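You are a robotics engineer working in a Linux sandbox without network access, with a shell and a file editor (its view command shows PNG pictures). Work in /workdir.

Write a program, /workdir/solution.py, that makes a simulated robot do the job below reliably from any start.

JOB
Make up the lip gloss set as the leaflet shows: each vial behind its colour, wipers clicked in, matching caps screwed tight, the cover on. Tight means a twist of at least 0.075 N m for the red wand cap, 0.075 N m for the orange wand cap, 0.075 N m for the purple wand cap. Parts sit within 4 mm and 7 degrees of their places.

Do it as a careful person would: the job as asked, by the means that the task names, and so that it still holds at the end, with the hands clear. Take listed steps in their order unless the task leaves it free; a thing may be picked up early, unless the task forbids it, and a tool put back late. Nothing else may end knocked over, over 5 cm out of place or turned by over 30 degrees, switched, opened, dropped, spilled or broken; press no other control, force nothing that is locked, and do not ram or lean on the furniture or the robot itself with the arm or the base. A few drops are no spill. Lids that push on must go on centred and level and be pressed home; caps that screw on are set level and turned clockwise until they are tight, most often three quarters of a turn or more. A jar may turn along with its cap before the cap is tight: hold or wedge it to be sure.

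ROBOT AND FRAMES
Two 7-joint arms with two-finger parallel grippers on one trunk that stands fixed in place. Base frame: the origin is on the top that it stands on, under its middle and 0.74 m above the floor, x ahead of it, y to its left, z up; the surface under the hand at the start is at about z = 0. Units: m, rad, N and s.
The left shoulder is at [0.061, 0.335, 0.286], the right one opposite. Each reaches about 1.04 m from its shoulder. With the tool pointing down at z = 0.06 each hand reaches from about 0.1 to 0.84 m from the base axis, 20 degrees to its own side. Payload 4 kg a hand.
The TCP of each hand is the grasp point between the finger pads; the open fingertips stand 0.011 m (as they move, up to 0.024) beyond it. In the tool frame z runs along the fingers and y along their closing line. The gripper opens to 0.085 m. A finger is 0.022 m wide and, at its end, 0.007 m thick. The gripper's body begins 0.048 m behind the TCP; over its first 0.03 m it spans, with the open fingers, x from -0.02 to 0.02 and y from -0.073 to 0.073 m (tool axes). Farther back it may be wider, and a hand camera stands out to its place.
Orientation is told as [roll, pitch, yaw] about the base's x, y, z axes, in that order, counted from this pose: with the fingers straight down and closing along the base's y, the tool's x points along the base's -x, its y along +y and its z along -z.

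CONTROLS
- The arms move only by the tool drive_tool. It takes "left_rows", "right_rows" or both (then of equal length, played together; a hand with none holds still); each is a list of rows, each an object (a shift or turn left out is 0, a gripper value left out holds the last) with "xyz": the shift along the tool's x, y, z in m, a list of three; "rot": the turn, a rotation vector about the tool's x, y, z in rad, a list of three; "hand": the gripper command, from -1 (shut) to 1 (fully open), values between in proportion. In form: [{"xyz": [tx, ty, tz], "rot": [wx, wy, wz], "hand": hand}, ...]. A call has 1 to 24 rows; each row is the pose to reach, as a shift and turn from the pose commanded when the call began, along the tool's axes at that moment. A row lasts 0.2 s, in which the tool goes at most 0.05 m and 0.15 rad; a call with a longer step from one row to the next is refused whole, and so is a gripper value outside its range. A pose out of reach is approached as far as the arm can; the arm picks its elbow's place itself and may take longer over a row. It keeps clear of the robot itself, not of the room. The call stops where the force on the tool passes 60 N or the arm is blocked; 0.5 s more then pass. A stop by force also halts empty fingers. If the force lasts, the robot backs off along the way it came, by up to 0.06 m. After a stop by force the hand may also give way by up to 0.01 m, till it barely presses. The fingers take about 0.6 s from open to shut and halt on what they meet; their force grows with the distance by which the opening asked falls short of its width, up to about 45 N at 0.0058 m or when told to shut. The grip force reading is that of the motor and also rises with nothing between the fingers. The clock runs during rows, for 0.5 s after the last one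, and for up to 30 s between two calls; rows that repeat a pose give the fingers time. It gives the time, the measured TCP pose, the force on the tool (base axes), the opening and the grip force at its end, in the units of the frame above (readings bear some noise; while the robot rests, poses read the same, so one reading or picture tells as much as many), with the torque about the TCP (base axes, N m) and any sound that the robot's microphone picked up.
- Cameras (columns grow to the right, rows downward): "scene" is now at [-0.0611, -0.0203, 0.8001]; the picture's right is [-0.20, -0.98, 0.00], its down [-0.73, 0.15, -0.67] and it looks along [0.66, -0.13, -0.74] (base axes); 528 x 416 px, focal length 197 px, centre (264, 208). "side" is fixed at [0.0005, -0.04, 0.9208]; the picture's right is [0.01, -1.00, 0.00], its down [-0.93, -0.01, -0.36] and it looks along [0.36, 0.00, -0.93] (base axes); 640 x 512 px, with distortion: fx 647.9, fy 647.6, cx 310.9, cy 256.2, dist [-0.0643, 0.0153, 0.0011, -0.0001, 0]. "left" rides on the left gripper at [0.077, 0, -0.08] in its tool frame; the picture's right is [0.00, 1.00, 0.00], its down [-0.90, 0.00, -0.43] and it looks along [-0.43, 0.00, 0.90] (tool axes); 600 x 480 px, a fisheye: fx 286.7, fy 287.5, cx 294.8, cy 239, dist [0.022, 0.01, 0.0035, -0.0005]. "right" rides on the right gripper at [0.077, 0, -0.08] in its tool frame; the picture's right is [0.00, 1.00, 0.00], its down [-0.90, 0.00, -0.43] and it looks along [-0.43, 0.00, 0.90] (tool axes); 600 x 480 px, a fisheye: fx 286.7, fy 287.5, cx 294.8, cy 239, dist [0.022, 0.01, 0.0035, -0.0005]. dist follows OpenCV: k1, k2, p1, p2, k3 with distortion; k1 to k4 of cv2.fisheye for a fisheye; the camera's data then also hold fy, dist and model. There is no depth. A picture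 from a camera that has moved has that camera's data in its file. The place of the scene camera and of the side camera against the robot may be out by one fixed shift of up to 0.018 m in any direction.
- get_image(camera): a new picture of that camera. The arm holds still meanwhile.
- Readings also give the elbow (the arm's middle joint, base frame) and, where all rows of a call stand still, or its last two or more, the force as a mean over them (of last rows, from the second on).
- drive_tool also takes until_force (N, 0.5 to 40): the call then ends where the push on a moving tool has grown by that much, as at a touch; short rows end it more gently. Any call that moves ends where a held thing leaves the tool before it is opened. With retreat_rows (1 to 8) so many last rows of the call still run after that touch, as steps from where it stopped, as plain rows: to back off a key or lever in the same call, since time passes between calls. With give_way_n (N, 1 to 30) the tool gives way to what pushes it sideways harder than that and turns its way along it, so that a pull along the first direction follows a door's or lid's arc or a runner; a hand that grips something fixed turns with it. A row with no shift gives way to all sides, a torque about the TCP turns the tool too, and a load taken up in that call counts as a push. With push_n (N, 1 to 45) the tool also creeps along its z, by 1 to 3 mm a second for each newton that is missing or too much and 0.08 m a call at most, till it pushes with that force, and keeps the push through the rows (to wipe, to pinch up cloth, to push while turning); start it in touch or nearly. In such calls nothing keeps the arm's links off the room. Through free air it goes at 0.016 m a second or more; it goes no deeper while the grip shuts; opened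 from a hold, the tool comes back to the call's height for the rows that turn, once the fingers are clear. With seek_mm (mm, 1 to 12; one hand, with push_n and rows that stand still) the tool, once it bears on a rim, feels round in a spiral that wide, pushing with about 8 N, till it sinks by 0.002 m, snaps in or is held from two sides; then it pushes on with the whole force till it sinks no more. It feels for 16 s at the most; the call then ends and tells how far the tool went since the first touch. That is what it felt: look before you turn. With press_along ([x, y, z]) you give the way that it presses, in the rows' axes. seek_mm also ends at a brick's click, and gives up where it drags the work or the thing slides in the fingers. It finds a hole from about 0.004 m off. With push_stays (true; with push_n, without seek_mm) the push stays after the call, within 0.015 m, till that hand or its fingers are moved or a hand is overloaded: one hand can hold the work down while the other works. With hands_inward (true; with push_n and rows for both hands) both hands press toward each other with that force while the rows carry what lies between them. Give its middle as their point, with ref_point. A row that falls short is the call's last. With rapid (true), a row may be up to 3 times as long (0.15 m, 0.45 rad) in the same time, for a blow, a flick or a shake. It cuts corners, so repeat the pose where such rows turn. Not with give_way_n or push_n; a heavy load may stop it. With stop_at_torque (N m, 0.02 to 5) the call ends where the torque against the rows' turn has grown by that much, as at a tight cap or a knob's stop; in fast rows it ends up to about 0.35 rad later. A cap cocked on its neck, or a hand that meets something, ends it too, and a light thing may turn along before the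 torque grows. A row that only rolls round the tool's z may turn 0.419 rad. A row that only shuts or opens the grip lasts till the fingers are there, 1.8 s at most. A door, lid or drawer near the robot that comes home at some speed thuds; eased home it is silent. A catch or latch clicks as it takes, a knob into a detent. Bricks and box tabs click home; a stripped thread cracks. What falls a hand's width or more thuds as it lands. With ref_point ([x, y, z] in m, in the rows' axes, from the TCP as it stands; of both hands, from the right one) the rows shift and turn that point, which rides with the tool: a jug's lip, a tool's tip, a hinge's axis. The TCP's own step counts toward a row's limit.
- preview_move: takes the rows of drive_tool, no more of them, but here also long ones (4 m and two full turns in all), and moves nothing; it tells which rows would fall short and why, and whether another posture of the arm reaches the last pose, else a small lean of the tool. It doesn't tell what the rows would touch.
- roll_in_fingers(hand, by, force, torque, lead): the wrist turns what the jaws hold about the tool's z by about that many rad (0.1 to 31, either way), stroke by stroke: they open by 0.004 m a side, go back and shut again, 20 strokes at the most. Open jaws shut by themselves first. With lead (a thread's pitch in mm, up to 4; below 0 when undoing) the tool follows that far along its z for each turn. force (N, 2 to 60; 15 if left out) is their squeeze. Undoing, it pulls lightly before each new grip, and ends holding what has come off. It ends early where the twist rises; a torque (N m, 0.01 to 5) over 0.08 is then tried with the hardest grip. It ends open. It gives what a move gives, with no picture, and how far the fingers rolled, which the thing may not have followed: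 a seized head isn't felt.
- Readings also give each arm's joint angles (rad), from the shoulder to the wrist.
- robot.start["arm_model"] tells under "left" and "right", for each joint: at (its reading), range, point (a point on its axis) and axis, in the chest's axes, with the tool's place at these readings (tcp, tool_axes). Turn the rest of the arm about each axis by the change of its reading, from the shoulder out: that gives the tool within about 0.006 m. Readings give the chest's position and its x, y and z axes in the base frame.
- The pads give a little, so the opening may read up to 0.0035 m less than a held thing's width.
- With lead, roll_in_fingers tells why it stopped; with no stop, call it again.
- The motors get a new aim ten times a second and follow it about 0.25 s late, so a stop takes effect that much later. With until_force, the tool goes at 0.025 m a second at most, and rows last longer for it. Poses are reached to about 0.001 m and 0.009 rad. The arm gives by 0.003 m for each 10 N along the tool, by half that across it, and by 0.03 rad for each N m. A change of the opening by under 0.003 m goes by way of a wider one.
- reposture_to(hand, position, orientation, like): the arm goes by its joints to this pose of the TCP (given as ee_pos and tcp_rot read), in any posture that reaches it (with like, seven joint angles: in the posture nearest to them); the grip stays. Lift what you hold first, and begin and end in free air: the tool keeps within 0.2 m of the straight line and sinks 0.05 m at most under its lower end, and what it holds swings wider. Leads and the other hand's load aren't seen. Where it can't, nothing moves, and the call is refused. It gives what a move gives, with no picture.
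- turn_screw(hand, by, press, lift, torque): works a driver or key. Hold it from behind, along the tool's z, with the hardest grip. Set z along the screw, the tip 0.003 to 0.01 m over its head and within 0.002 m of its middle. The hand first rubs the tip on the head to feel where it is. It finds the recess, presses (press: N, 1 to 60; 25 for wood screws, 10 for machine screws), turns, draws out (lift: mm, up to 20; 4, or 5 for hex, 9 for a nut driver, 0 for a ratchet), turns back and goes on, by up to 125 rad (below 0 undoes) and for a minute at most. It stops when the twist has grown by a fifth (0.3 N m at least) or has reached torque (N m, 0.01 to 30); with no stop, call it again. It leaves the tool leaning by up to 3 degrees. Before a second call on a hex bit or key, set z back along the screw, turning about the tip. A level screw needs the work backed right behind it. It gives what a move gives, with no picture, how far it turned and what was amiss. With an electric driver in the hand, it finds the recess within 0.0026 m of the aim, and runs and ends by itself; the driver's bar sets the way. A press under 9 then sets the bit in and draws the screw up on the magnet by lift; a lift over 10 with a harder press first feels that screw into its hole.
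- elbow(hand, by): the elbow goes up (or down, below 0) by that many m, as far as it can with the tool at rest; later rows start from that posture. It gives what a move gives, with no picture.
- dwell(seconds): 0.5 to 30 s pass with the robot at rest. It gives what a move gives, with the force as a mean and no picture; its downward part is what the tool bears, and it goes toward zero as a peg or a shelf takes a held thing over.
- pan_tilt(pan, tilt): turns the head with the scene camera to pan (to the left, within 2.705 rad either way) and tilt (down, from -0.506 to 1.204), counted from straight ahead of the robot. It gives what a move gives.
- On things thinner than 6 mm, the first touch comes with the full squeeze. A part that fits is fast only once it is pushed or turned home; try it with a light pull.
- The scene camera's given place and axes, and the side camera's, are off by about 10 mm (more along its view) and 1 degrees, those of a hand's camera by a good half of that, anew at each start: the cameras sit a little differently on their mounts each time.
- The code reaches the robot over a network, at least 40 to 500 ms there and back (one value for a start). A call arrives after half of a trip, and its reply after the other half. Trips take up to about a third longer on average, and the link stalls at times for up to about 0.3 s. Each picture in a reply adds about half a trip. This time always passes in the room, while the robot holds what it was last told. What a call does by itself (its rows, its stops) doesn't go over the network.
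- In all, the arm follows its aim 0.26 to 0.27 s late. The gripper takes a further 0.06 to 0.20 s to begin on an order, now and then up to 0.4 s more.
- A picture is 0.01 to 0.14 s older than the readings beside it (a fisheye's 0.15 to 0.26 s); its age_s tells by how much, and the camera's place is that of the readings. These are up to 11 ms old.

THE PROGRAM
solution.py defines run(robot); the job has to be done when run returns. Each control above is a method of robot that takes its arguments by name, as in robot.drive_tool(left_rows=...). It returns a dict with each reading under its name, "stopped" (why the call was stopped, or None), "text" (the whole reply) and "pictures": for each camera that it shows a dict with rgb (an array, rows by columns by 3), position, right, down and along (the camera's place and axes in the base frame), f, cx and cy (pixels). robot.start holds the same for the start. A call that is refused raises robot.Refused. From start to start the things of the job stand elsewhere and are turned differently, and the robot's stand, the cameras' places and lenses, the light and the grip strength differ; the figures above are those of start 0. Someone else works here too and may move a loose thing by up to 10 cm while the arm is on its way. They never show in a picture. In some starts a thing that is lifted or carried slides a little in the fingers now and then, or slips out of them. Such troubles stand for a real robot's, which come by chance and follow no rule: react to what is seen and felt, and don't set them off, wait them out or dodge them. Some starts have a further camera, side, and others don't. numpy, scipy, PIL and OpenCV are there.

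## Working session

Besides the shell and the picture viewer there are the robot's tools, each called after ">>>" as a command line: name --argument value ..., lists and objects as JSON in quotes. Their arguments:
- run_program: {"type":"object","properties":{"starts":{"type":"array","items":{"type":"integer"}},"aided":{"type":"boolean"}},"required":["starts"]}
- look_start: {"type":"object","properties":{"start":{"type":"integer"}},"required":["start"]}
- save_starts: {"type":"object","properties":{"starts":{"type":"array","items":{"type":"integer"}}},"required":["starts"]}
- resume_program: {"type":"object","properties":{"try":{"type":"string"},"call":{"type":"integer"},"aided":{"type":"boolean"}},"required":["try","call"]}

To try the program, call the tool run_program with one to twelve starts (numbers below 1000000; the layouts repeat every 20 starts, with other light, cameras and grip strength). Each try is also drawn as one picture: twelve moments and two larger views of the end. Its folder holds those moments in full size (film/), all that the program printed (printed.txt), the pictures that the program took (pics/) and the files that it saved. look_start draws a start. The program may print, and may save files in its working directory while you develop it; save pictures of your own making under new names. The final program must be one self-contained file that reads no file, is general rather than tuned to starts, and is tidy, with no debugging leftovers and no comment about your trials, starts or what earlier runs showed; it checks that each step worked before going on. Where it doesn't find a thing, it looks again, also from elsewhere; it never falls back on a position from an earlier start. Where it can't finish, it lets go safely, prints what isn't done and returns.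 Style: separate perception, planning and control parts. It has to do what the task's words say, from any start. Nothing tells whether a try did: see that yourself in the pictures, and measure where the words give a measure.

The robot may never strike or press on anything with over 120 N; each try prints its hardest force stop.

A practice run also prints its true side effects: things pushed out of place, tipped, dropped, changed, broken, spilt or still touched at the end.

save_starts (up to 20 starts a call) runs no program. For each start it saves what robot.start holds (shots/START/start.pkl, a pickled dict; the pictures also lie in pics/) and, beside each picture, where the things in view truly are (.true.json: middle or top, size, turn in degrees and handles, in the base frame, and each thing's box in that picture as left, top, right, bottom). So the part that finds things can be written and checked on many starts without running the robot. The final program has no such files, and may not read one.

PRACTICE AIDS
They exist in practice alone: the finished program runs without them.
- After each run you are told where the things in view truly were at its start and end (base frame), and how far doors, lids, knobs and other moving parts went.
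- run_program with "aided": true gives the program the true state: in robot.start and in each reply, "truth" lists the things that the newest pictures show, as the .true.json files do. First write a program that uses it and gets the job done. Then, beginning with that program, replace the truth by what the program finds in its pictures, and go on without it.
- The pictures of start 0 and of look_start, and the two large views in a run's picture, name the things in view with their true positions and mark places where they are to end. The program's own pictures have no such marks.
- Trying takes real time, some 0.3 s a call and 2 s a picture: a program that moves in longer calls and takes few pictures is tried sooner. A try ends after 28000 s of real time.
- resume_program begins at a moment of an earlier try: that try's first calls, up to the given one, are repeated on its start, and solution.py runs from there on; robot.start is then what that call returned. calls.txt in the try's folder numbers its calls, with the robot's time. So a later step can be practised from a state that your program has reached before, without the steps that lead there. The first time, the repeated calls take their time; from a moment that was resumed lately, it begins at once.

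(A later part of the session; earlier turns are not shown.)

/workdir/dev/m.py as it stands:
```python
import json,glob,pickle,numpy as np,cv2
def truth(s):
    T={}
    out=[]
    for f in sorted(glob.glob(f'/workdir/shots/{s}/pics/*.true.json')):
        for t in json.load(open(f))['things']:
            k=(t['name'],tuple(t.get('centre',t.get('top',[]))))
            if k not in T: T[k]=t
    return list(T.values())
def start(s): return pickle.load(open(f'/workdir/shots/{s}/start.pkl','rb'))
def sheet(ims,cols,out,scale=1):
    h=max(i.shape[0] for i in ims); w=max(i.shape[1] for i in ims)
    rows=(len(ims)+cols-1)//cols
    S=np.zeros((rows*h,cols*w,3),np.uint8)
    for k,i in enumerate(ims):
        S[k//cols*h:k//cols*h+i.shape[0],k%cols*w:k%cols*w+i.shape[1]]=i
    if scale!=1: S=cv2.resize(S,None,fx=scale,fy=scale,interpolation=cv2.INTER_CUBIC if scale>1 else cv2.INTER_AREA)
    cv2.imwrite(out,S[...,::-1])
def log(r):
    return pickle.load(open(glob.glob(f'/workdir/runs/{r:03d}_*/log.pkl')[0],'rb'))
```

>>> run_program --starts '[5,13]' --aided true

```text
start 5: the program ran to its end; ended at 338 s after 191 calls; force stops 0; side effects: none; picture: runs/003_start5/film.png
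truly, at the start (base frame, m): gloss stand middle [0.296, 0.172, 0.015], turned 150.0 degrees; red gloss vial middle [0.381, 0.376, 0.044], turned -75.0 degrees; orange gloss vial middle [0.394, 0.323, 0.044], turned -75.0 degrees; purple gloss vial middle [0.367, 0.43, 0.044], turned -75.0 degrees; clear cover middle [0.449, -0.144, 0.058], turned -100.0 degrees; white wiper middle [0.283, 0.401, 0.017], turned 32.0 degrees; red wand cap middle [0.346, -0.182, 0.055], turned -100.0 degrees; white wiper middle [0.31, 0.358, 0.017], turned -75.0 degrees; orange wand cap middle [0.364, -0.074, 0.055], turned -100.0 degrees; white wiper middle [0.324, 0.305, 0.017], turned -75.0 degrees; purple wand cap middle [0.355, -0.128, 0.055], turned -100.0 degrees; gloss set leaflet middle [0.618, 0.12, 0.133], turned -90.0 degrees; wand board middle [0.399, -0.135, 0.032], turned -100.0 degrees; vial board middle [0.347, 0.368, 0.009], turned -75.0 degrees
truly, at the end (base frame, m): gloss stand middle [0.296, 0.172, 0.015], turned 150.0 degrees; red gloss vial middle [0.381, 0.376, 0.044], turned -75.0 degrees; orange gloss vial middle [0.394, 0.323, 0.044], turned -75.0 degrees; purple gloss vial middle [0.367, 0.43, 0.044], turned -75.0 degrees; clear cover middle [0.449, -0.144, 0.058], turned -100.0 degrees; white wiper middle [0.283, 0.401, 0.017], turned 32.0 degrees; red wand cap middle [0.346, -0.182, 0.055], turned -100.0 degrees; white wiper middle [0.31, 0.358, 0.017], turned -75.0 degrees; orange wand cap middle [0.364, -0.074, 0.055], turned -100.0 degrees; white wiper middle [0.324, 0.305, 0.017], turned -75.0 degrees; purple wand cap middle [0.355, -0.128, 0.055], turned -100.0 degrees; vial board middle [0.347, 0.368, 0.009], turned -75.0 degrees; wand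 board middle [0.399, -0.135, 0.032], turned -100.0 degrees; gloss set leaflet middle [0.618, 0.12, 0.133], turned -90.0 degrees
 | right joints allow a turn about the tool's z of: [5.76, -1.745]
clear cover t=292.7 right [0.4623, -0.1577, 0.1931] [0.07, 0.0, -0.011] F [-0.5, 0.1, 0.4] T [0.0, -0.02, -0.01] w 0.0851 0.0 q [-0.36, 0.717, -1.197, 1.716, 0.67, 1.157, 2.126] | None | right joints allow a turn about the tool's z of: [6.283, -1.396]
clear cover t=295.8 right [0.4954, -0.1558, 0.1434] [0.068, 0.302, 0.018] F [-0.3, 0.6, 0.1] T [0.04, 0.01, 0.01] w 0.0851 0.2 q [-0.222, 1.004, -1.094, 1.358, 0.613, 1.449, 2.304] | None | right joints allow a turn about the tool's z of: [6.283, -1.047]
clear cover t=300.7 right [0.4461, -0.1845, 0.1512] [0.0, 0.066, -1.576] F [0.2, 0.1, 0.5] T [-0.03, 0.02, 0.0] w 0.0851 0.0 q [-0.197, 0.534, -0.728, 1.862, 0.377, 0.869, 0.867] | None | right joints allow a turn about the tool's z of: [5.411, -2.967]
clear cover t=305.3 right [0.4175, -0.1567, 0.154] [-0.07, 0.003, -3.109] F [-1.0, -0.5, -0.5] T [-0.01, -0.01, -0.02] w 0.0851 0.1 q [0.164, 0.407, -0.312, 1.925, 0.084, 0.798, -0.475] | None | right joints allow a turn about the tool's z of: [3.84, -4.538]
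clear cover t=310.2 right [0.4466, -0.1695, 0.2109] [0.0, 0.071, -1.508] F [0.0, -0.8, 0.5] T [0.01, 0.02, -0.04] w 0.0851 0.1 q [-0.197, 0.456, -0.763, 1.747, 0.284, 1.038, 0.984] | None | right joints allow a turn about the tool's z of: [4.538, -2.967]
clear cover t=314.9 right [0.4574, -0.1593, 0.2111] [0.066, 0.002, -0.01] F [-0.2, -0.4, 0.4] T [-0.01, 0.0, 0.0] w 0.0851 0.0 q [-0.353, 0.649, -1.152, 1.698, 0.586, 1.166, 2.192] | None | right joints allow a turn about the tool's z of: [6.283, -1.396]
w t=321.0 right [0.3462, -0.3995, 0.2584] [0.066, 0.002, -0.01] F [0.7, -0.3, 1.1] T [-0.01, 0.01, 0.04] w 0.0597 0.0 q [-1.466, 0.559, -1.691, 1.958, 0.513, 1.281, 2.735] | None | 
w t=324.6 right [0.3462, -0.3995, 0.2584] [0.066, 0.002, -0.01] F [0.1, 0.0, -0.3] T [0.0, -0.01, -0.02] w 0.0406 0.1 q [-1.466, 0.559, -1.691, 1.958, 0.513, 1.281, 2.735] | None | 
w t=328.3 right [0.3462, -0.3995, 0.2583] [0.066, 0.002, -0.01] F [0.4, 0.0, 0.1] T [0.0, 0.0, 0.02] w 0.0224 0.0 q [-1.466, 0.559, -1.691, 1.958, 0.513, 1.281, 2.735] | None | 
w t=331.8 right [0.3462, -0.3995, 0.2583] [0.066, 0.002, -0.01] F [-0.3, -0.2, -0.5] T [-0.02, 0.01, 0.03] w 0.0146 0.0 q [-1.466, 0.559, -1.691, 1.958, 0.513, 1.281, 2.735] | None | 
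w t=335.4 right [0.3462, -0.3995, 0.2583] [0.066, 0.002, -0.01] F [0.7, 0.4, 0.6] T [0.01, 0.03, 0.01] w 0.0 23.9 q [-1.466, 0.559, -1.691, 1.958, 0.513, 1.281, 2.735] | None |

start 13: the program ran to its end; ended at 303 s after 192 calls; force stops 0; side effects: none; picture: runs/003_start13/film.png
truly, at the start (base frame, m): gloss stand middle [0.292, 0.043, 0.015], turned -46.0 degrees; red gloss vial middle [0.389, 0.291, 0.044], turned -92.0 degrees; orange gloss vial middle [0.387, 0.236, 0.044], turned -92.0 degrees; purple gloss vial middle [0.402, 0.364, 0.044], turned 97.0 degrees; clear cover middle [0.372, -0.252, 0.058], turned -69.0 degrees; white wiper middle [0.309, 0.36, 0.017], turned -109.0 degrees; red wand cap middle [0.304, -0.338, 0.055], turned -69.0 degrees; white wiper middle [0.316, 0.294, 0.017], turned -92.0 degrees; orange wand cap middle [0.264, -0.235, 0.055], turned -69.0 degrees; white wiper middle [0.314, 0.239, 0.017], turned -92.0 degrees; purple wand cap middle [0.284, -0.286, 0.055], turned -69.0 degrees; wand board middle [0.326, -0.27, 0.032], turned -69.0 degrees; gloss set leaflet middle [0.568, 0.02, 0.133], turned -90.0 degrees; vial board middle [0.354, 0.292, 0.009], turned -92.0 degrees
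truly, at the end (base frame, m): gloss stand middle [0.292, 0.043, 0.015], turned -46.0 degrees; red gloss vial middle [0.389, 0.291, 0.044], turned -92.0 degrees; orange gloss vial middle [0.387, 0.236, 0.044], turned -92.0 degrees; purple gloss vial middle [0.402, 0.364, 0.044], turned 97.0 degrees; clear cover middle [0.372, -0.252, 0.058], turned -69.0 degrees; white wiper middle [0.309, 0.36, 0.017], turned -109.0 degrees; red wand cap middle [0.304, -0.338, 0.055], turned -69.0 degrees; white wiper middle [0.316, 0.294, 0.017], turned -92.0 degrees; orange wand cap middle [0.264, -0.235, 0.055], turned -69.0 degrees; white wiper middle [0.314, 0.239, 0.017], turned -92.0 degrees; purple wand cap middle [0.284, -0.286, 0.055], turned -69.0 degrees; vial board middle [0.354, 0.292, 0.009], turned -92.0 degrees; wand board middle [0.326, -0.27, 0.032], turned -69.0 degrees; gloss set leaflet middle [0.603, 0.018, 0.133], turned -90.0 degrees
r cover t=266.5 right [0.292, -0.1452, 0.1717] [0.037, 0.305, 1.349] F [0.1, 0.1, 0.4] T [0.0, -0.01, -0.03] w 0.0852 0.2 q [1.707, 1.026, 1.73, 1.984, -0.703, 1.504, -1.522] | None | right joints allow a turn about the tool's z of: [1.92, -5.76] / stops so far: 1
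clear cover t=271.0 right [0.3096, -0.1994, 0.1828] [-0.002, 0.037, -0.23] F [-0.4, -0.4, -0.3] T [-0.04, 0.03, 0.01] w 0.0852 0.0 q [1.421, 1.138, 2.1, 2.194, -0.885, 1.724, -2.433] | None | right joints allow a turn about the tool's z of: [0.873, -6.283] / stops so far: 1
clear cover t=273.9 right [0.2863, -0.2155, 0.1831] [-0.032, 0.014, -1.236] F [0.4, 0.4, 0.9] T [-0.01, -0.01, -0.01] w 0.0852 0.1 q [1.225, 1.395, 2.403, 2.262, -0.799, 2.047, -3.063] | None | right hand out of reach, approached as far as the arm can: row 8 (row 8: joint 6, 7 at its end (1 is at the shoulder); short by 0.002 m and 0.122 rad) / right joints allow a turn about the tool's z of: [0.0, -6.283] / stops so far: 1
clear cover t=278.4 right [0.2895, -0.184, 0.241] [0.014, 0.028, 0.37] F [-0.3, -0.5, 0.0] T [-0.01, 0.01, -0.02] w 0.0852 0.0 q [1.641, 0.92, 2.129, 2.101, -0.724, 1.656, -2.093] | None | right joints allow a turn about the tool's z of: [1.222, -6.283] / stops so far: 1
clear cover t=282.8 right [0.2757, -0.1771, 0.2407] [0.028, -0.016, 1.867] F [-0.1, -0.6, -0.8] T [0.04, -0.01, 0.01] w 0.0852 0.1 q [1.958, 0.525, 1.944, 2.124, -0.511, 1.3, -1.07] | None | right joints allow a turn about the tool's z of: [2.793, -4.712] / stops so far: 1
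w t=288.1 right [0.4095, -0.1719, 0.2988] [0.031, -0.014, 1.868] F [-0.8, 0.5, 0.4] T [0.01, 0.02, 0.05] w 0.0599 0.0 q [1.381, 0.534, 1.525, 1.669, -0.534, 1.497, -1.072] | None | stops so far: 1
w t=291.4 right [0.4095, -0.1719, 0.2988] [0.031, -0.014, 1.868] F [-0.3, -0.1, 0.2] T [-0.01, 0.01, -0.01] w 0.0399 0.0 q [1.381, 0.534, 1.525, 1.669, -0.534, 1.497, -1.072] | None | stops so far: 1
w t=294.6 right [0.4095, -0.1719, 0.2988] [0.031, -0.014, 1.868] F [0.1, 0.4, -0.4] T [0.03, 0.02, -0.01] w 0.0222 0.2 q [1.381, 0.534, 1.525, 1.669, -0.534, 1.497, -1.072] | None | stops so far: 1
w t=297.6 right [0.4095, -0.1719, 0.2988] [0.031, -0.014, 1.868] F [0.5, -0.2, 0.5] T [0.0, 0.02, 0.02] w 0.0139 0.0 q [1.381, 0.534, 1.525, 1.669, -0.534, 1.497, -1.072] | None | stops so far: 1
w t=300.6 right [0.4095, -0.1719, 0.2988] [0.031, -0.014, 1.868] F [0.2, 0.2, -0.2] T [0.0, 0.0, 0.0] w 0.0002 18.8 q [1.381, 0.534, 1.525, 1.669, -0.534, 1.497, -1.072] | None | stops so far: 1
```

```bash
cd /workdir/runs; ls; grep -E '^(err|step|w )' 003*/printed.txt | cut -c1-150;  grep -v '| None |' 00[34]*/printed.txt | grep -vE ':(err|step)' | cut -c1-400
```

```text
002_start0
003_start13
003_start5
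003_start13/printed.txt:err [-0.1 -0.6  0.1] [-0.001  0.002  0.   ]
003_start13/printed.txt:err [ 0.  -0.7  0.2] [-0.001  0.002  0.   ]
003_start13/printed.txt:err [0.  0.7 0.2] [-0.001  0.002  0.   ]
003_start13/printed.txt:err [-0.1  0.6  0.2] [-0.002 -0.007 -0.002]
003_start13/printed.txt:err [ 0.  -0.5 -0.8] [ 0.007  0.002 -0.   ]
003_start13/printed.txt:step [0.5 0.5 0.1] [0.1 0.7 0. ] [-0.002  0.002  0.   ]
003_start13/printed.txt:step [0.8 0.5 0.1] [0.9 0.7 0. ] [-0.002  0.002  0.   ]
003_start13/printed.txt:step [1.1 0.5 0.1] [0.9 0.7 0.1] [-0.002  0.002  0.   ]
003_start13/printed.txt:step [1.4 0.5 0.1] [0.9 0.7 0.1] [-0.002  0.002  0.   ]
003_start13/printed.txt:step [1.1 0.5 0.1] [0.9 0.7 0.1] [-0.002  0.002  0.   ]
003_start13/printed.txt:step [0.8 0.5 0.1] [0.9 0.7 0.1] [-0.002  0.002  0.   ]
003_start13/printed.txt:step [0.5 0.5 0.1] [-0.2  0.7 -0.1] [-0.002  0.002  0.   ]
003_start13/printed.txt:step [0.2 0.5 0.1] [-0.2  0.7 -0.1] [-0.002  0.002  0.   ]
003_start13/printed.txt:step [0.2 0.8 0.1] [-0.1  0.7 -0.1] [-0.002  0.002  0.   ]
003_start13/printed.txt:step [0.2 1.1 0.1] [-0.2  0.7 -0.1] [-0.002  0.002  0.   ]
003_start13/printed.txt:step [0.2 1.4 0.1] [-0.2  1.8  0. ] [-0.002  0.002  0.   ]
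003_start13/printed.txt:step [0.2 1.7 0.1] [-0.2  1.8 -0.1] [-0.002  0.002  0.   ]
003_start13/printed.txt:step [ 0.2  1.7 -3.9] [ 0.1  2.4 -3.8] [-0.002  0.002  0.   ]
003_start13/printed.txt:step [ 0.2  1.7 -7.9] [-0.1  1.8 -7.7] [-0.002  0.002  0.   ]
003_start13/printed.txt:step [  0.2   1.7 -11.9] [  0.3   1.6 -12. ] [-0.002  0.002  0.   ]
003_start13/printed.txt:step [  0.2   1.7 -15.9] [  0.3   1.5 -15.7] [-0.002  0.002  0.   ]
003_start13/printed.txt:w t=145.2 left [0.35, 0.38, 0.3004] [-0.002, 0.0, 0.0] F [-0.1, 1.0, 0.4] T [-0.01, 0.0, 0.02] w 0.0604 0.1 q [-1.347, 0.634, 
003_start13/printed.txt:w t=148.2 left [0.35, 0.38, 0.3004] [-0.002, 0.0, 0.0] F [-0.2, 0.6, -0.8] T [-0.02, -0.01, -0.02] w 0.0407 0.1 q [-1.347, 0.6
003_start13/printed.txt:w t=151.2 left [0.35, 0.3801, 0.3004] [-0.002, 0.0, 0.0] F [-0.5, -0.4, 0.3] T [-0.04, -0.01, 0.01] w 0.0224 0.0 q [-1.347, 0.
003_start13/printed.txt:w t=154.2 left [0.35, 0.3801, 0.3004] [-0.002, 0.0, 0.0] F [0.5, -0.1, -0.3] T [0.01, 0.02, 0.05] w 0.0145 0.0 q [-1.347, 0.63
003_start13/printed.txt:w t=157.3 left [0.3501, 0.38, 0.3004] [-0.002, 0.0, 0.0] F [1.1, -0.2, -0.6] T [0.02, 0.01, 0.03] w 0.0 17.7 q [-1.347, 0.634,
003_start13/printed.txt:err [ 23.   -1.6 -40.7] [0.3389 0.1462 3.0615]
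003_start13/printed.txt:err [54.4 -0.9 -5.2] [ 0.004  0.004 -0.005]
003_start13/printed.txt:err [109.5  -5.2 -12. ] [0.01  0.009 0.004]
003_start13/printed.txt:err [218.1 -17.7 -23.9] [ 0.017   0.0139 -0.0071]
003_start13/printed.txt:err [253.3 -21.3 -21. ] [ 0.0162  0.0349 -0.0093]
003_start13/printed.txt:step [-658.    46.7  102.8] [252.5 -21.8 -22.3] [ 0.0193  0.0749 -0.0077]
003_start13/printed.txt:step [-657.7   46.7  102.8] [252.4 -21.8 -22.4] [ 0.0193  0.0739 -0.0077]
003_start13/printed.txt:step [-657.4   46.7  102.8] [252.4 -21.8 -22.4] [ 0.0193  0.0739 -0.0077]
003_start13/printed.txt:step [-657.1   46.7  102.8] [252.4 -21.8 -22.5] [ 0.0192  0.0719 -0.0077]
003_start13/printed.txt:step [-657.4   46.7  102.8] [252.4 -21.8 -22.4] [ 0.0192  0.0719 -0.0077]
003_start13/printed.txt:step [-657.7   46.7  102.8] [252.5 -21.7 -22.3] [ 0.0193  0.0739 -0.0077]
003_start13/printed.txt:step [-658.    46.7  102.8] [252.5 -21.7 -22.2] [ 0.0193  0.0739 -0.0077]
003_start13/printed.txt:step [-658.3   46.7  102.8] [252.5 -21.7 -22.2] [ 0.0193  0.0739 -0.0077]
003_start13/printed.txt:step [-658.3   47.   102.8] [252.5 -21.7 -22.3] [ 0.0193  0.0739 -0.0077]
003_start13/printed.txt:step [-658.3   47.3  102.8] [252.5 -21.7 -22.2] [ 0.0193  0.0739 -0.0077]
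003_start13/printed.txt:step [-658.3   47.6  102.8] [252.6 -21.6 -22.1] [ 0.0193  0.0739 -0.0077]
003_start13/printed.txt:step [-658.3   47.9  102.8] [252.7 -21.6 -22. ] [ 0.0193  0.0739 -0.0077]
003_start13/printed.txt:step [-658.3   47.9   98.8] [251.1 -21.6 -24.2] [ 0.0212  0.0729 -0.0058]
003_start13/printed.txt:step [-658.3   47.9   94.8] [251.  -21.8 -24.4] [ 0.0212  0.0699 -0.0057]
003_start13/printed.txt:step [-658.3   47.9   90.8] [250.8 -23.2 -25.3] [ 0.0211  0.066  -0.0027]
003_start13/printed.txt:step [-658.3   47.9   86.8] [250.2 -24.5 -27.1] [ 0.028   0.064  -0.0009]
003_start13/printed.txt:w t=288.1 right [0.4095, -0.1719, 0.2988] [0.031, -0.014, 1.868] F [-0.8, 0.5, 0.4] T [0.01, 0.02, 0.05] w 0.0599 0.0 q [1.381
003_start13/printed.txt:w t=291.4 right [0.4095, -0.1719, 0.2988] [0.031, -0.014, 1.868] F [-0.3, -0.1, 0.2] T [-0.01, 0.01, -0.01] w 0.0399 0.0 q [1.
003_start13/printed.txt:w t=294.6 right [0.4095, -0.1719, 0.2988] [0.031, -0.014, 1.868] F [0.1, 0.4, -0.4] T [0.03, 0.02, -0.01] w 0.0222 0.2 q [1.38
003_start13/printed.txt:w t=297.6 right [0.4095, -0.1719, 0.2988] [0.031, -0.014, 1.868] F [0.5, -0.2, 0.5] T [0.0, 0.02, 0.02] w 0.0139 0.0 q [1.381,
003_start13/printed.txt:w t=300.6 right [0.4095, -0.1719, 0.2988] [0.031, -0.014, 1.868] F [0.2, 0.2, -0.2] T [0.0, 0.0, 0.0] w 0.0002 18.8 q [1.381, 
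003_start5/printed.txt:err [ 1.3 -0.8  1.2] [-0.002 -0.002  0.005]
003_start5/printed.txt:err [-0.3  0.1 -0.3] [-0.002 -0.002 -0.004]
003_start5/printed.txt:err [-0.3  0.  -0.3] [ 0.007 -0.    -0.003]
003_start5/printed.txt:err [-0.1  0.4  0.7] [-0.003  0.007  0.006]
003_start5/printed.txt:err [-0.3  0.1 -0.3] [-0.002 -0.002 -0.004]
003_start5/printed.txt:step [-0.   0.2 -1. ] [ 1.1 -0.6 -0.6] [-0.002 -0.002 -0.004]
003_start5/printed.txt:step [ 0.3  0.2 -1. ] [ 1.1 -0.6 -0.6] [-0.002 -0.002 -0.004]
003_start5/printed.txt:step [ 0.6  0.2 -1. ] [ 1.1 -0.6 -0.6] [-0.002 -0.002 -0.004]
003_start5/printed.txt:step [ 0.9  0.2 -1. ] [ 1.9  0.4 -0.2] [-0.002 -0.002 -0.004]
003_start5/printed.txt:step [ 0.6  0.2 -1. ] [ 0.7 -0.6  0.5] [-0.002 -0.002 -0.004]
003_start5/printed.txt:step [ 0.3  0.2 -1. ] [1.  0.4 0.6] [-0.002 -0.002 -0.004]
003_start5/printed.txt:step [-0.   0.2 -1. ] [0.9 0.4 0.5] [-0.002 -0.002 -0.004]
003_start5/printed.txt:step [-0.3  0.2 -1. ] [0.9 0.4 0.5] [-0.002 -0.002 -0.004]
003_start5/printed.txt:step [-0.3  0.5 -1. ] [ 0.5  0.4 -0.6] [-0.002 -0.002 -0.004]
003_start5/printed.txt:step [-0.3  0.8 -1. ] [ 0.6  0.3 -0.6] [-0.002 -0.002 -0.004]
003_start5/printed.txt:step [-0.3  1.1 -1. ] [ 0.5  1.5 -0.7] [-0.002 -0.002 -0.004]
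003_start5/printed.txt:step [-0.3  1.4 -1. ] [ 0.5  1.5 -0.7] [-0.002 -0.002 -0.004]
003_start5/printed.txt:step [-0.3  1.4 -5. ] [ 0.7  1.2 -4.3] [-0.002 -0.002 -0.004]
003_start5/printed.txt:step [-0.3  1.4 -9. ] [ 0.3  1.5 -9.3] [-0.002 -0.002 -0.004]
003_start5/printed.txt:step [ -0.3   1.4 -13. ] [  0.5   1.1 -12.4] [-0.002 -0.002 -0.004]
003_start5/printed.txt:step [ -0.3   1.4 -17. ] [  0.8   1.  -16.5] [-0.002 -0.002 -0.004]
003_start5/printed.txt:w t=156.0 left [0.3502, 0.3813, 0.299] [-0.002, 0.001, 0.003] F [0.7, 0.4, -0.4] T [0.0, 0.02, 0.03] w 0.0606 0.1 q [-1.499, 0.
003_start5/printed.txt:w t=159.4 left [0.3502, 0.3813, 0.299] [-0.002, 0.001, 0.003] F [0.0, 0.3, -0.5] T [0.0, 0.02, 0.01] w 0.0404 0.0 q [-1.499, 0.
003_start5/printed.txt:w t=163.0 left [0.3502, 0.3813, 0.299] [-0.002, 0.001, 0.003] F [-0.5, 0.5, -0.5] T [0.01, 0.02, 0.01] w 0.0225 0.1 q [-1.499, 
003_start5/printed.txt:w t=166.6 left [0.3502, 0.3813, 0.299] [-0.002, 0.001, 0.003] F [0.8, 0.7, 0.2] T [0.02, 0.0, 0.0] w 0.0145 0.0 q [-1.499, 0.34
003_start5/printed.txt:w t=170.1 left [0.3502, 0.3813, 0.2989] [-0.002, 0.001, 0.003] F [-0.8, -0.2, -0.2] T [0.0, 0.06, 0.03] w 0.0 23.1 q [-1.497, 0
003_start5/printed.txt:err [-0.1 -5.1 -2.4] [ 0.07    0.0019 -0.0041]
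003_start5/printed.txt:err [-0.3 -0.4 -0.9] [ 0.002 -0.002 -0.004]
003_start5/printed.txt:err [ 0.2 -0.3  0.7] [ 0.002 -0.002 -0.004]
003_start5/printed.txt:err [-0.7 -0.3 -0.4] [-0.007 -0.003  0.005]
003_start5/printed.txt:err [ 0.3 -0.6  0.1] [-0.     0.007  0.005]
003_start5/printed.txt:step [0.9 6.7 2.9] [-0.1 -0.3  0.1] [ 0.002 -0.002 -0.003]
003_start5/printed.txt:step [1.2 6.7 2.9] [-0.1 -0.3  0.1] [ 0.002 -0.002 -0.003]
003_start5/printed.txt:step [1.5 6.7 2.9] [-0.1 -0.3  0.1] [ 0.002 -0.002 -0.003]
003_start5/printed.txt:step [1.8 6.7 2.9] [ 1.5 -0.7  0. ] [ 0.002 -0.002 -0.003]
003_start5/printed.txt:step [1.5 6.7 2.9] [ 1.5 -0.7  0. ] [ 0.002 -0.002 -0.003]
003_start5/printed.txt:step [1.2 6.7 2.9] [ 0.3 -1.   0.1] [ 0.002 -0.002 -0.003]
003_start5/printed.txt:step [0.9 6.7 2.9] [ 0.3 -1.   0.1] [ 0.002 -0.002 -0.003]
003_start5/printed.txt:step [0.6 6.7 2.9] [ 0.3 -1.   0.1] [ 0.002 -0.002 -0.003]
003_start5/printed.txt:step [0.6 7.  2.9] [-0.4 -1.5 -0.1] [ 0.002 -0.002 -0.003]
003_start5/printed.txt:step [0.6 7.3 2.9] [-0.9 -0.2  0.1] [ 0.002 -0.002 -0.003]
003_start5/printed.txt:step [0.6 7.6 2.9] [-0.9 -0.2  0.1] [ 0.002 -0.002 -0.003]
003_start5/printed.txt:step [0.6 7.9 2.9] [-0.7  0.2  0.2] [ 0.002 -0.002 -0.003]
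003_start5/printed.txt:step [ 0.6  7.9 -1.1] [-0.5  0.4 -3.6] [ 0.002 -0.002 -0.003]
003_start5/printed.txt:step [ 0.6  7.9 -5.1] [ 0.5  0.7 -8.1] [ 0.002 -0.002 -0.003]
003_start5/printed.txt:step [ 0.6  7.9 -9.1] [ -0.1   1.7 -11.7] [ 0.002 -0.002 -0.003]
003_start5/printed.txt:step [  0.6   7.9 -13.1] [ -0.7   0.8 -15.9] [ 0.002 -0.002 -0.003]
003_start5/printed.txt:w t=321.0 right [0.3462, -0.3995, 0.2584] [0.066, 0.002, -0.01] F [0.7, -0.3, 1.1] T [-0.01, 0.01, 0.04] w 0.0597 0.0 q [-1.466
003_start5/printed.txt:w t=324.6 right [0.3462, -0.3995, 0.2584] [0.066, 0.002, -0.01] F [0.1, 0.0, -0.3] T [0.0, -0.01, -0.02] w 0.0406 0.1 q [-1.466
003_start5/printed.txt:w t=328.3 right [0.3462, -0.3995, 0.2583] [0.066, 0.002, -0.01] F [0.4, 0.0, 0.1] T [0.0, 0.0, 0.02] w 0.0224 0.0 q [-1.466, 0.
003_start5/printed.txt:w t=331.8 right [0.3462, -0.3995, 0.2583] [0.066, 0.002, -0.01] F [-0.3, -0.2, -0.5] T [-0.02, 0.01, 0.03] w 0.0146 0.0 q [-1.4
003_start5/printed.txt:w t=335.4 right [0.3462, -0.3995, 0.2583] [0.066, 0.002, -0.01] F [0.7, 0.4, 0.6] T [0.01, 0.03, 0.01] w 0.0 23.9 q [-1.466, 0.
003_start13/printed.txt:purple wand cap t=241.3 right [0.4998, 0.0896, 0.0997] [0.185, -0.019, 1.59] F [-5.7, -2.8, 4.6] T [0.02, -0.52, -0.23] w 0.0842 0.0 q [1.121, 1.295, 1.438, 0.967, -1.316, 1.799, -1.721] | stopped in row 11 (right hand): the arm was blocked (hand on something outside); the commanded pose is now the measured one | right joints allow a turn about the tool's z of: [1.222, -4.8
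```

```bash
cd /workdir/runs; for d in 003_start13 003_start5; do grep -E '^(stand|over)' $d/printed.txt | sed -E 's/F \[.*\] T \[[^]]*\] w [0-9. ]*//; s/joints allow a turn about the tool.s z of//; s/\| None \|//; s/out of reach, approached as far as the arm can//;s/\(1 is at the shoulder\)//' | grep -E " right " | cut -c7-330; done
```

```text
=161.7 right [0.3291, -0.3006, 0.28] [0.0, 0.0, 0.002] q [1.51, 0.555, 2.063, 2.028, -0.49, 1.417, -2.436]  right : [1.396, -6.109]
=165.2 right [0.3293, -0.0407, 0.2799] [0.0, 0.0, 0.002] q [1.728, 0.902, 1.897, 1.703, -0.855, 1.738, -2.988]  right : [0.175, -6.283]
t=168.1 right [0.2971, 0.0424, 0.1791] [0.0, 0.0, 0.0] q [1.777, 1.241, 1.904, 1.751, -1.175, 1.82, -3.06]  right : [0.0, -6.283]
t=170.6 right [0.318, 0.042, 0.1125] [0.0, 0.0, 0.002] q [1.726, 1.344, 1.806, 1.799, -1.292, 1.74, -3.016]  right : [0.0, -6.283]
t=172.1 right [0.3116, 0.0419, 0.1172] [0.001, -0.046, 0.0] q [1.775, 1.347, 1.836, 1.836, -1.288, 1.716, -3.023]  right hand : row 1 (row 1: the arm would meet the robot's body; short by 0.009 m and 0.052 rad) / right : [0.0, -6.283]
t=174.2 right [0.3631, 0.0408, 0.091] [0.003, 0.48, 0.005] q [1.272, 1.349, 1.52, 1.347, -1.309, 2.049, -3.06]  right hand : row 4 (row 4: joint 6, 7 at its end ; short by 0.004 m and 0.035 rad) / right : [0.0, -6.283]
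t=177.2 right [0.3324, 0.003, 0.0991] [0.349, 0.18, -0.001] q [1.447, 1.129, 1.532, 2.026, -1.398, 1.677, -2.634]  right : [0.349, -5.76]
t=179.8 right [0.3323, 0.0517, 0.0996] [-0.105, 0.176, 0.009] q [1.545, 1.489, 1.876, 1.539, -1.372, 2.049, -3.058]  right hand : row 4 (row 4: joint 6, 7 at its end ; short by 0.012 m and 0.105 rad) / right : [0.0, -6.283]
t=181.2 right [0.3318, 0.0491, 0.0998] [-0.103, 0.176, -0.009] q [1.545, 1.489, 1.876, 1.552, -1.37, 2.047, -3.063]  right hand : row 1 (row 1: joint 6, 7 at its end ; short by 0.005 m and 0.105 rad) / right : [0.0, -6.283]
t=183.0 right [0.3319, 0.0484, 0.0994] [-0.094, 0.178, -0.017] q [1.543, 1.487, 1.874, 1.562, -1.374, 2.046, -3.061]  right hand : row 1 (row 1: joint 6, 7 at its end ; short by 0.001 m and 0.122 rad) / right : [0.0, -6.283]
t=184.6 right [0.3373, 0.0461, 0.096] [-0.098, 0.23, -0.017] q [1.501, 1.468, 1.82, 1.517, -1.361, 2.051, -3.063]  right hand : row 1 (row 1: joint 6, 7 at its end ; short by 0.007 m and 0.052 rad) / right : [0.0, -6.283]
t=186.1 right [0.3359, 0.0453, 0.0961] [-0.091, 0.225, -0.021] q [1.508, 1.466, 1.824, 1.536, -1.361, 2.046, -3.06]  right hand : row 1 (row 1: joint 6, 7 at its end ; short by 0.006 m and 0.105 rad) / right : [0.0, -6.283]
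t=187.6 right [0.3363, 0.0441, 0.0958] [-0.092, 0.225, -0.032] q [1.506, 1.468, 1.824, 1.539, -1.361, 2.046, -3.063]  right hand : row 1 (row 1: joint 6, 7 at its end ; short by 0.001 m and 0.14 rad) / right : [0.0, -6.283]
t=192.2 right [0.3422, 0.0397, 0.1938] [0.225, 0.082, 1.592] q [1.48, 0.955, 1.367, 1.421, -0.878, 1.726, -1.709]  right : [1.396, -6.283]
t=196.5 right [0.3543, 0.0515, 0.1899] [0.103, -0.217, 3.072] q [1.356, 0.831, 1.026, 1.349, -0.693, 1.583, -0.387]  right : [2.967, -4.887]
=174.8 right [0.3313, -0.3004, 0.2807] [0.0, 0.0, 0.0] q [-1.382, 0.274, -1.738, 1.969, 0.286, 1.234, 2.683]  right : [6.109, -1.571]
=178.8 right [0.331, -0.0409, 0.2792] [0.002, -0.002, 0.0] q [0.03, 0.464, -1.157, 1.649, 0.438, 1.318, 1.881]  right : [5.411, -1.92]
t=182.5 right [0.3007, 0.1694, 0.1802] [0.002, -0.002, 0.0] q [0.693, 0.852, -0.892, 1.271, 0.651, 1.309, 1.571]  right : [5.76, -1.745]
t=185.4 right [0.3221, 0.1703, 0.1137] [0.002, -0.002, 0.0] q [0.681, 0.942, -0.84, 1.316, 0.709, 1.187, 1.571]  right : [5.76, -1.745]
t=188.4 right [0.2793, 0.1701, 0.1416] [0.0, -0.304, -0.002] q [0.911, 0.791, -0.728, 1.501, 0.895, 1.154, 1.225]  right : [5.236, -1.92]
t=191.9 right [0.3554, 0.1702, 0.1254] [-0.002, 0.398, -0.003] q [0.572, 1.166, -0.96, 0.887, 0.489, 1.538, 1.904]  right : [5.585, -1.222]
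t=195.2 right [0.3241, 0.1332, 0.132] [0.347, 0.101, 0.0] q [0.26, 0.887, -1.089, 1.71, 0.763, 0.761, 1.562]  right : [6.109, -1.745]
t=198.2 right [0.3246, 0.2016, 0.131] [-0.279, 0.098, -0.002] q [0.934, 1.192, -0.813, 0.627, 0.703, 1.791, 1.777]  right hand : row 5 (row 5: the arm would meet the other arm; short by 0.008 m and 0.07 rad) / right : [0.0, -1.396]
t=202.1 right [0.3066, 0.1496, 0.1365] [0.049, 0.049, -0.803] q [0.649, 0.803, -0.775, 1.473, 0.595, 1.042, 0.798]  right : [5.061, -2.618]
t=205.7 right [0.295, 0.1468, 0.136] [-0.005, 0.067, -1.609] q [0.759, 0.726, -0.571, 1.506, 0.415, 0.972, 0.105]  right : [4.189, -3.491]
t=208.9 right [0.2922, 0.1109, 0.122] [-0.004, 0.415, -1.611] q [0.405, 0.642, -0.78, 1.977, 0.663, 0.368, -0.049]  right : [4.538, -3.665]
t=212.7 right [0.2822, 0.1523, 0.1357] [-0.047, 0.047, -2.407] q [0.824, 0.707, -0.503, 1.515, 0.368, 0.951, -0.684]  right : [3.491, -4.363]
t=216.4 right [0.278, 0.163, 0.1377] [-0.066, 0.002, -3.105] q [0.951, 0.686, -0.311, 1.484, 0.209, 0.946, -1.271]  right : [2.618, -5.061]
t=221.3 right [0.2949, 0.1701, 0.2338] [0.005, 0.073, -1.506] q [0.724, 0.698, -0.747, 1.272, 0.457, 1.271, 0.183]  right : [4.189, -3.316]
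t=226.0 right [0.2825, 0.1571, 0.2325] [0.068, 0.002, -0.004] q [0.576, 0.806, -1.122, 1.332, 0.721, 1.361, 1.477]  right : [5.76, -1.745]
```

```bash
cd /workdir/dev; python3 -c "
from m import *
for s in range(20):
    S=start(s); print(s,S['left_ee_pos'],np.round(S['left_joint angles'],1),np.round(S['left_elbow'],2),S['right_ee_pos'],np.round(S['right_joint angles'],1),np.round(S['right_elbow'],2))
ims=[]
for s in (2,6,14,17,12,3):
    p=start(s)['pictures']['scene']; im=p['rgb'].copy()
    def pr(P):
        d=np.array(P)-p['position']; return (int(p['cx']+p['f']*(d@p['right'])/(d@p['along'])),int(p['cy']+p['f']*(d@p['down'])/(d@p['along'])))
    for x in (.4,.5,.6):
        cv2.line(im,pr([x,-.3,.66]),pr([x,.3,.66]),(255,0,0),1); cv2.putText(im,str(x),pr([x,-.3,.66]),0,.4,(255,255,0))
    ims.append(im)
sheet(ims,3,'../view/a.png',1)
"
```

```text
0 [0.4495, 0.0971, 0.2482] [ 0.2  0.4 -0.5  1.5  0.2  1.2  2.4] [0.24 0.3  0.67] [0.4326, -0.3291, 0.2509] [-0.9  0.8 -1.6  1.8  0.8  1.5  2.3] [ 0.23 -0.57  0.59]
1 [0.522, 0.2852, 0.2246] [-0.5  0.6 -1.   1.5  0.6  1.3  2.6] [0.28 0.46 0.62] [0.3539, -0.127, 0.3547] [ 0.3  0.1 -0.3  1.6  0.   1.4  2.5] [ 0.11 -0.32  0.71]
2 [0.3665, 0.0855, 0.3547] [ 0.5  0.2 -0.3  1.5  0.1  1.5  2.4] [0.14 0.3  0.7 ] [0.3809, -0.2579, 0.3546] [ 2.1 -0.5  1.3  1.7  0.5  1.6  2.3] [ 0.17 -0.49  0.66]
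3 [0.3875, 0.3815, 0.3121] [ 1.8 -0.5  1.4  1.8  0.5  1.5  2.7] [0.11 0.53 0.65] [0.4589, -0.028, 0.2453] [ 0.6  0.5 -0.1  1.4  0.1  1.2  2.4] [ 0.23 -0.22  0.65]
4 [0.4579, 0.0426, 0.2527] [ 0.4  0.5 -0.3  1.4  0.1  1.3  2.4] [0.24 0.25 0.66] [0.3801, -0.2592, 0.3546] [ 2.1 -0.5  1.3  1.7  0.5  1.6  2.3] [ 0.17 -0.49  0.66]
5 [0.4208, 0.1853, 0.2954] [-0.1  0.3 -0.7  1.6  0.2  1.3  2.6] [0.17 0.35 0.69] [0.4204, -0.1861, 0.3184] [-0.3  0.3 -0.8  1.6  0.2  1.4  2.5] [ 0.17 -0.37  0.69]
6 [0.3736, -0.0459, 0.2686] [ 0.7  0.5 -0.3  1.4  0.2  1.3  2.1] [0.21 0.21 0.66] [0.4092, -0.5497, 0.2769] [-0.2  0.3  0.5  1.6 -0.2  1.2 -2.4] [ 0.18 -0.36  0.69]
7 [0.347, 0.145, 0.3546] [ 0.2  0.1 -0.4  1.6  0.   1.4  2.5] [0.09 0.33 0.71] [0.3312, -0.1784, 0.3334] [ 0.4  0.  -0.1  1.8  0.   1.4  2.6] [ 0.07 -0.33  0.71]
8 [0.3764, -0.0026, 0.3459] [ 0.8  0.4  0.1  1.3 -0.   1.5  2.3] [0.16 0.22 0.68] [0.3618, -0.2835, 0.3545] [ 2.  -0.6  1.2  1.7  0.5  1.6  2.3] [ 0.16 -0.53  0.64]
9 [0.3574, 0.1174, 0.3488] [ 0.3  0.2 -0.4  1.6  0.1  1.4  2.5] [0.12 0.32 0.7 ] [0.3906, -0.2429, 0.3101] [-0.8  0.3 -1.3  1.7  0.3  1.3  2.5] [ 0.14 -0.42  0.69]
10 [0.3757, -0.0201, 0.2721] [ 0.8  0.4 -0.1  1.4  0.1  1.3  2.3] [0.19 0.21 0.67] [0.3949, -0.4725, 0.3156] [ 0.2  0.2  0.7  1.7 -0.1  1.3 -2.6] [ 0.13 -0.32  0.7 ]
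11 [0.5348, 0.097, 0.2535] [ 0.2  0.6 -0.5  1.2  0.3  1.3  2.5] [0.3  0.3  0.63] [0.3623, -0.2831, 0.3545] [ 2.  -0.6  1.2  1.7  0.5  1.6  2.3] [ 0.17 -0.53  0.64]
12 [0.4533, 0.0771, 0.2244] [ 0.3  0.5 -0.4  1.5  0.2  1.2  2.4] [0.25 0.28 0.66] [0.4616, -0.2874, 0.2696] [-0.7  0.7 -1.5  1.6  0.7  1.5  2.3] [ 0.25 -0.52  0.61]
13 [0.3763, -0.0007, 0.3431] [ 0.8  0.3  0.1  1.3 -0.   1.5  2.4] [0.16 0.23 0.68] [0.4538, -0.3686, 0.2768] [ 0.6  0.3  1.   1.7 -0.3  1.3 -2.7] [ 0.18 -0.25  0.68]
14 [0.4014, 0.2242, 0.2245] [-0.4  0.3 -0.9  1.9  0.3  1.1  2.5] [0.18 0.39 0.68] [0.3609, -0.1058, 0.2244] [ 0.3  0.3 -0.4  1.8  0.1  1.   2.4] [ 0.17 -0.3   0.69]
15 [0.3749, 0.0311, 0.3301] [ 0.7  0.3 -0.1  1.4  0.   1.4  2.4] [0.16 0.25 0.69] [0.4397, -0.3195, 0.2856] [-0.9  0.7 -1.6  1.7  0.7  1.5  2.4] [ 0.22 -0.54  0.61]
16 [0.4513, 0.0879, 0.2245] [ 0.2  0.5 -0.5  1.6  0.2  1.2  2.4] [0.25 0.29 0.66] [0.2771, -0.2547, 0.3371] [ 1.4 -0.3  0.8  2.   0.2  1.4  2.4] [ 0.05 -0.47  0.69]
17 [0.3539, 0.1278, 0.2245] [ 0.2  0.2 -0.5  1.9  0.1  1.   2.4] [0.16 0.31 0.7 ] [0.3528, -0.131, 0.2246] [ 0.2  0.2 -0.5  1.9  0.1  1.   2.4] [ 0.16 -0.32  0.7 ]
18 [0.4571, 0.0505, 0.2645] [ 0.4  0.5 -0.3  1.4  0.2  1.3  2.4] [0.24 0.26 0.66] [0.4108, -0.3565, 0.2671] [ 2.  -0.7  1.4  1.9  0.7  1.5  2.4] [ 0.19 -0.58  0.6 ]
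19 [0.4454, 0.1151, 0.2244] [ 0.2  0.4 -0.5  1.6  0.2  1.1  2.4] [0.24 0.31 0.67] [0.2913, -0.2381, 0.3048] [ 1.2 -0.2  0.7  2.   0.1  1.3  2.6] [ 0.04 -0.4   0.7 ]
```

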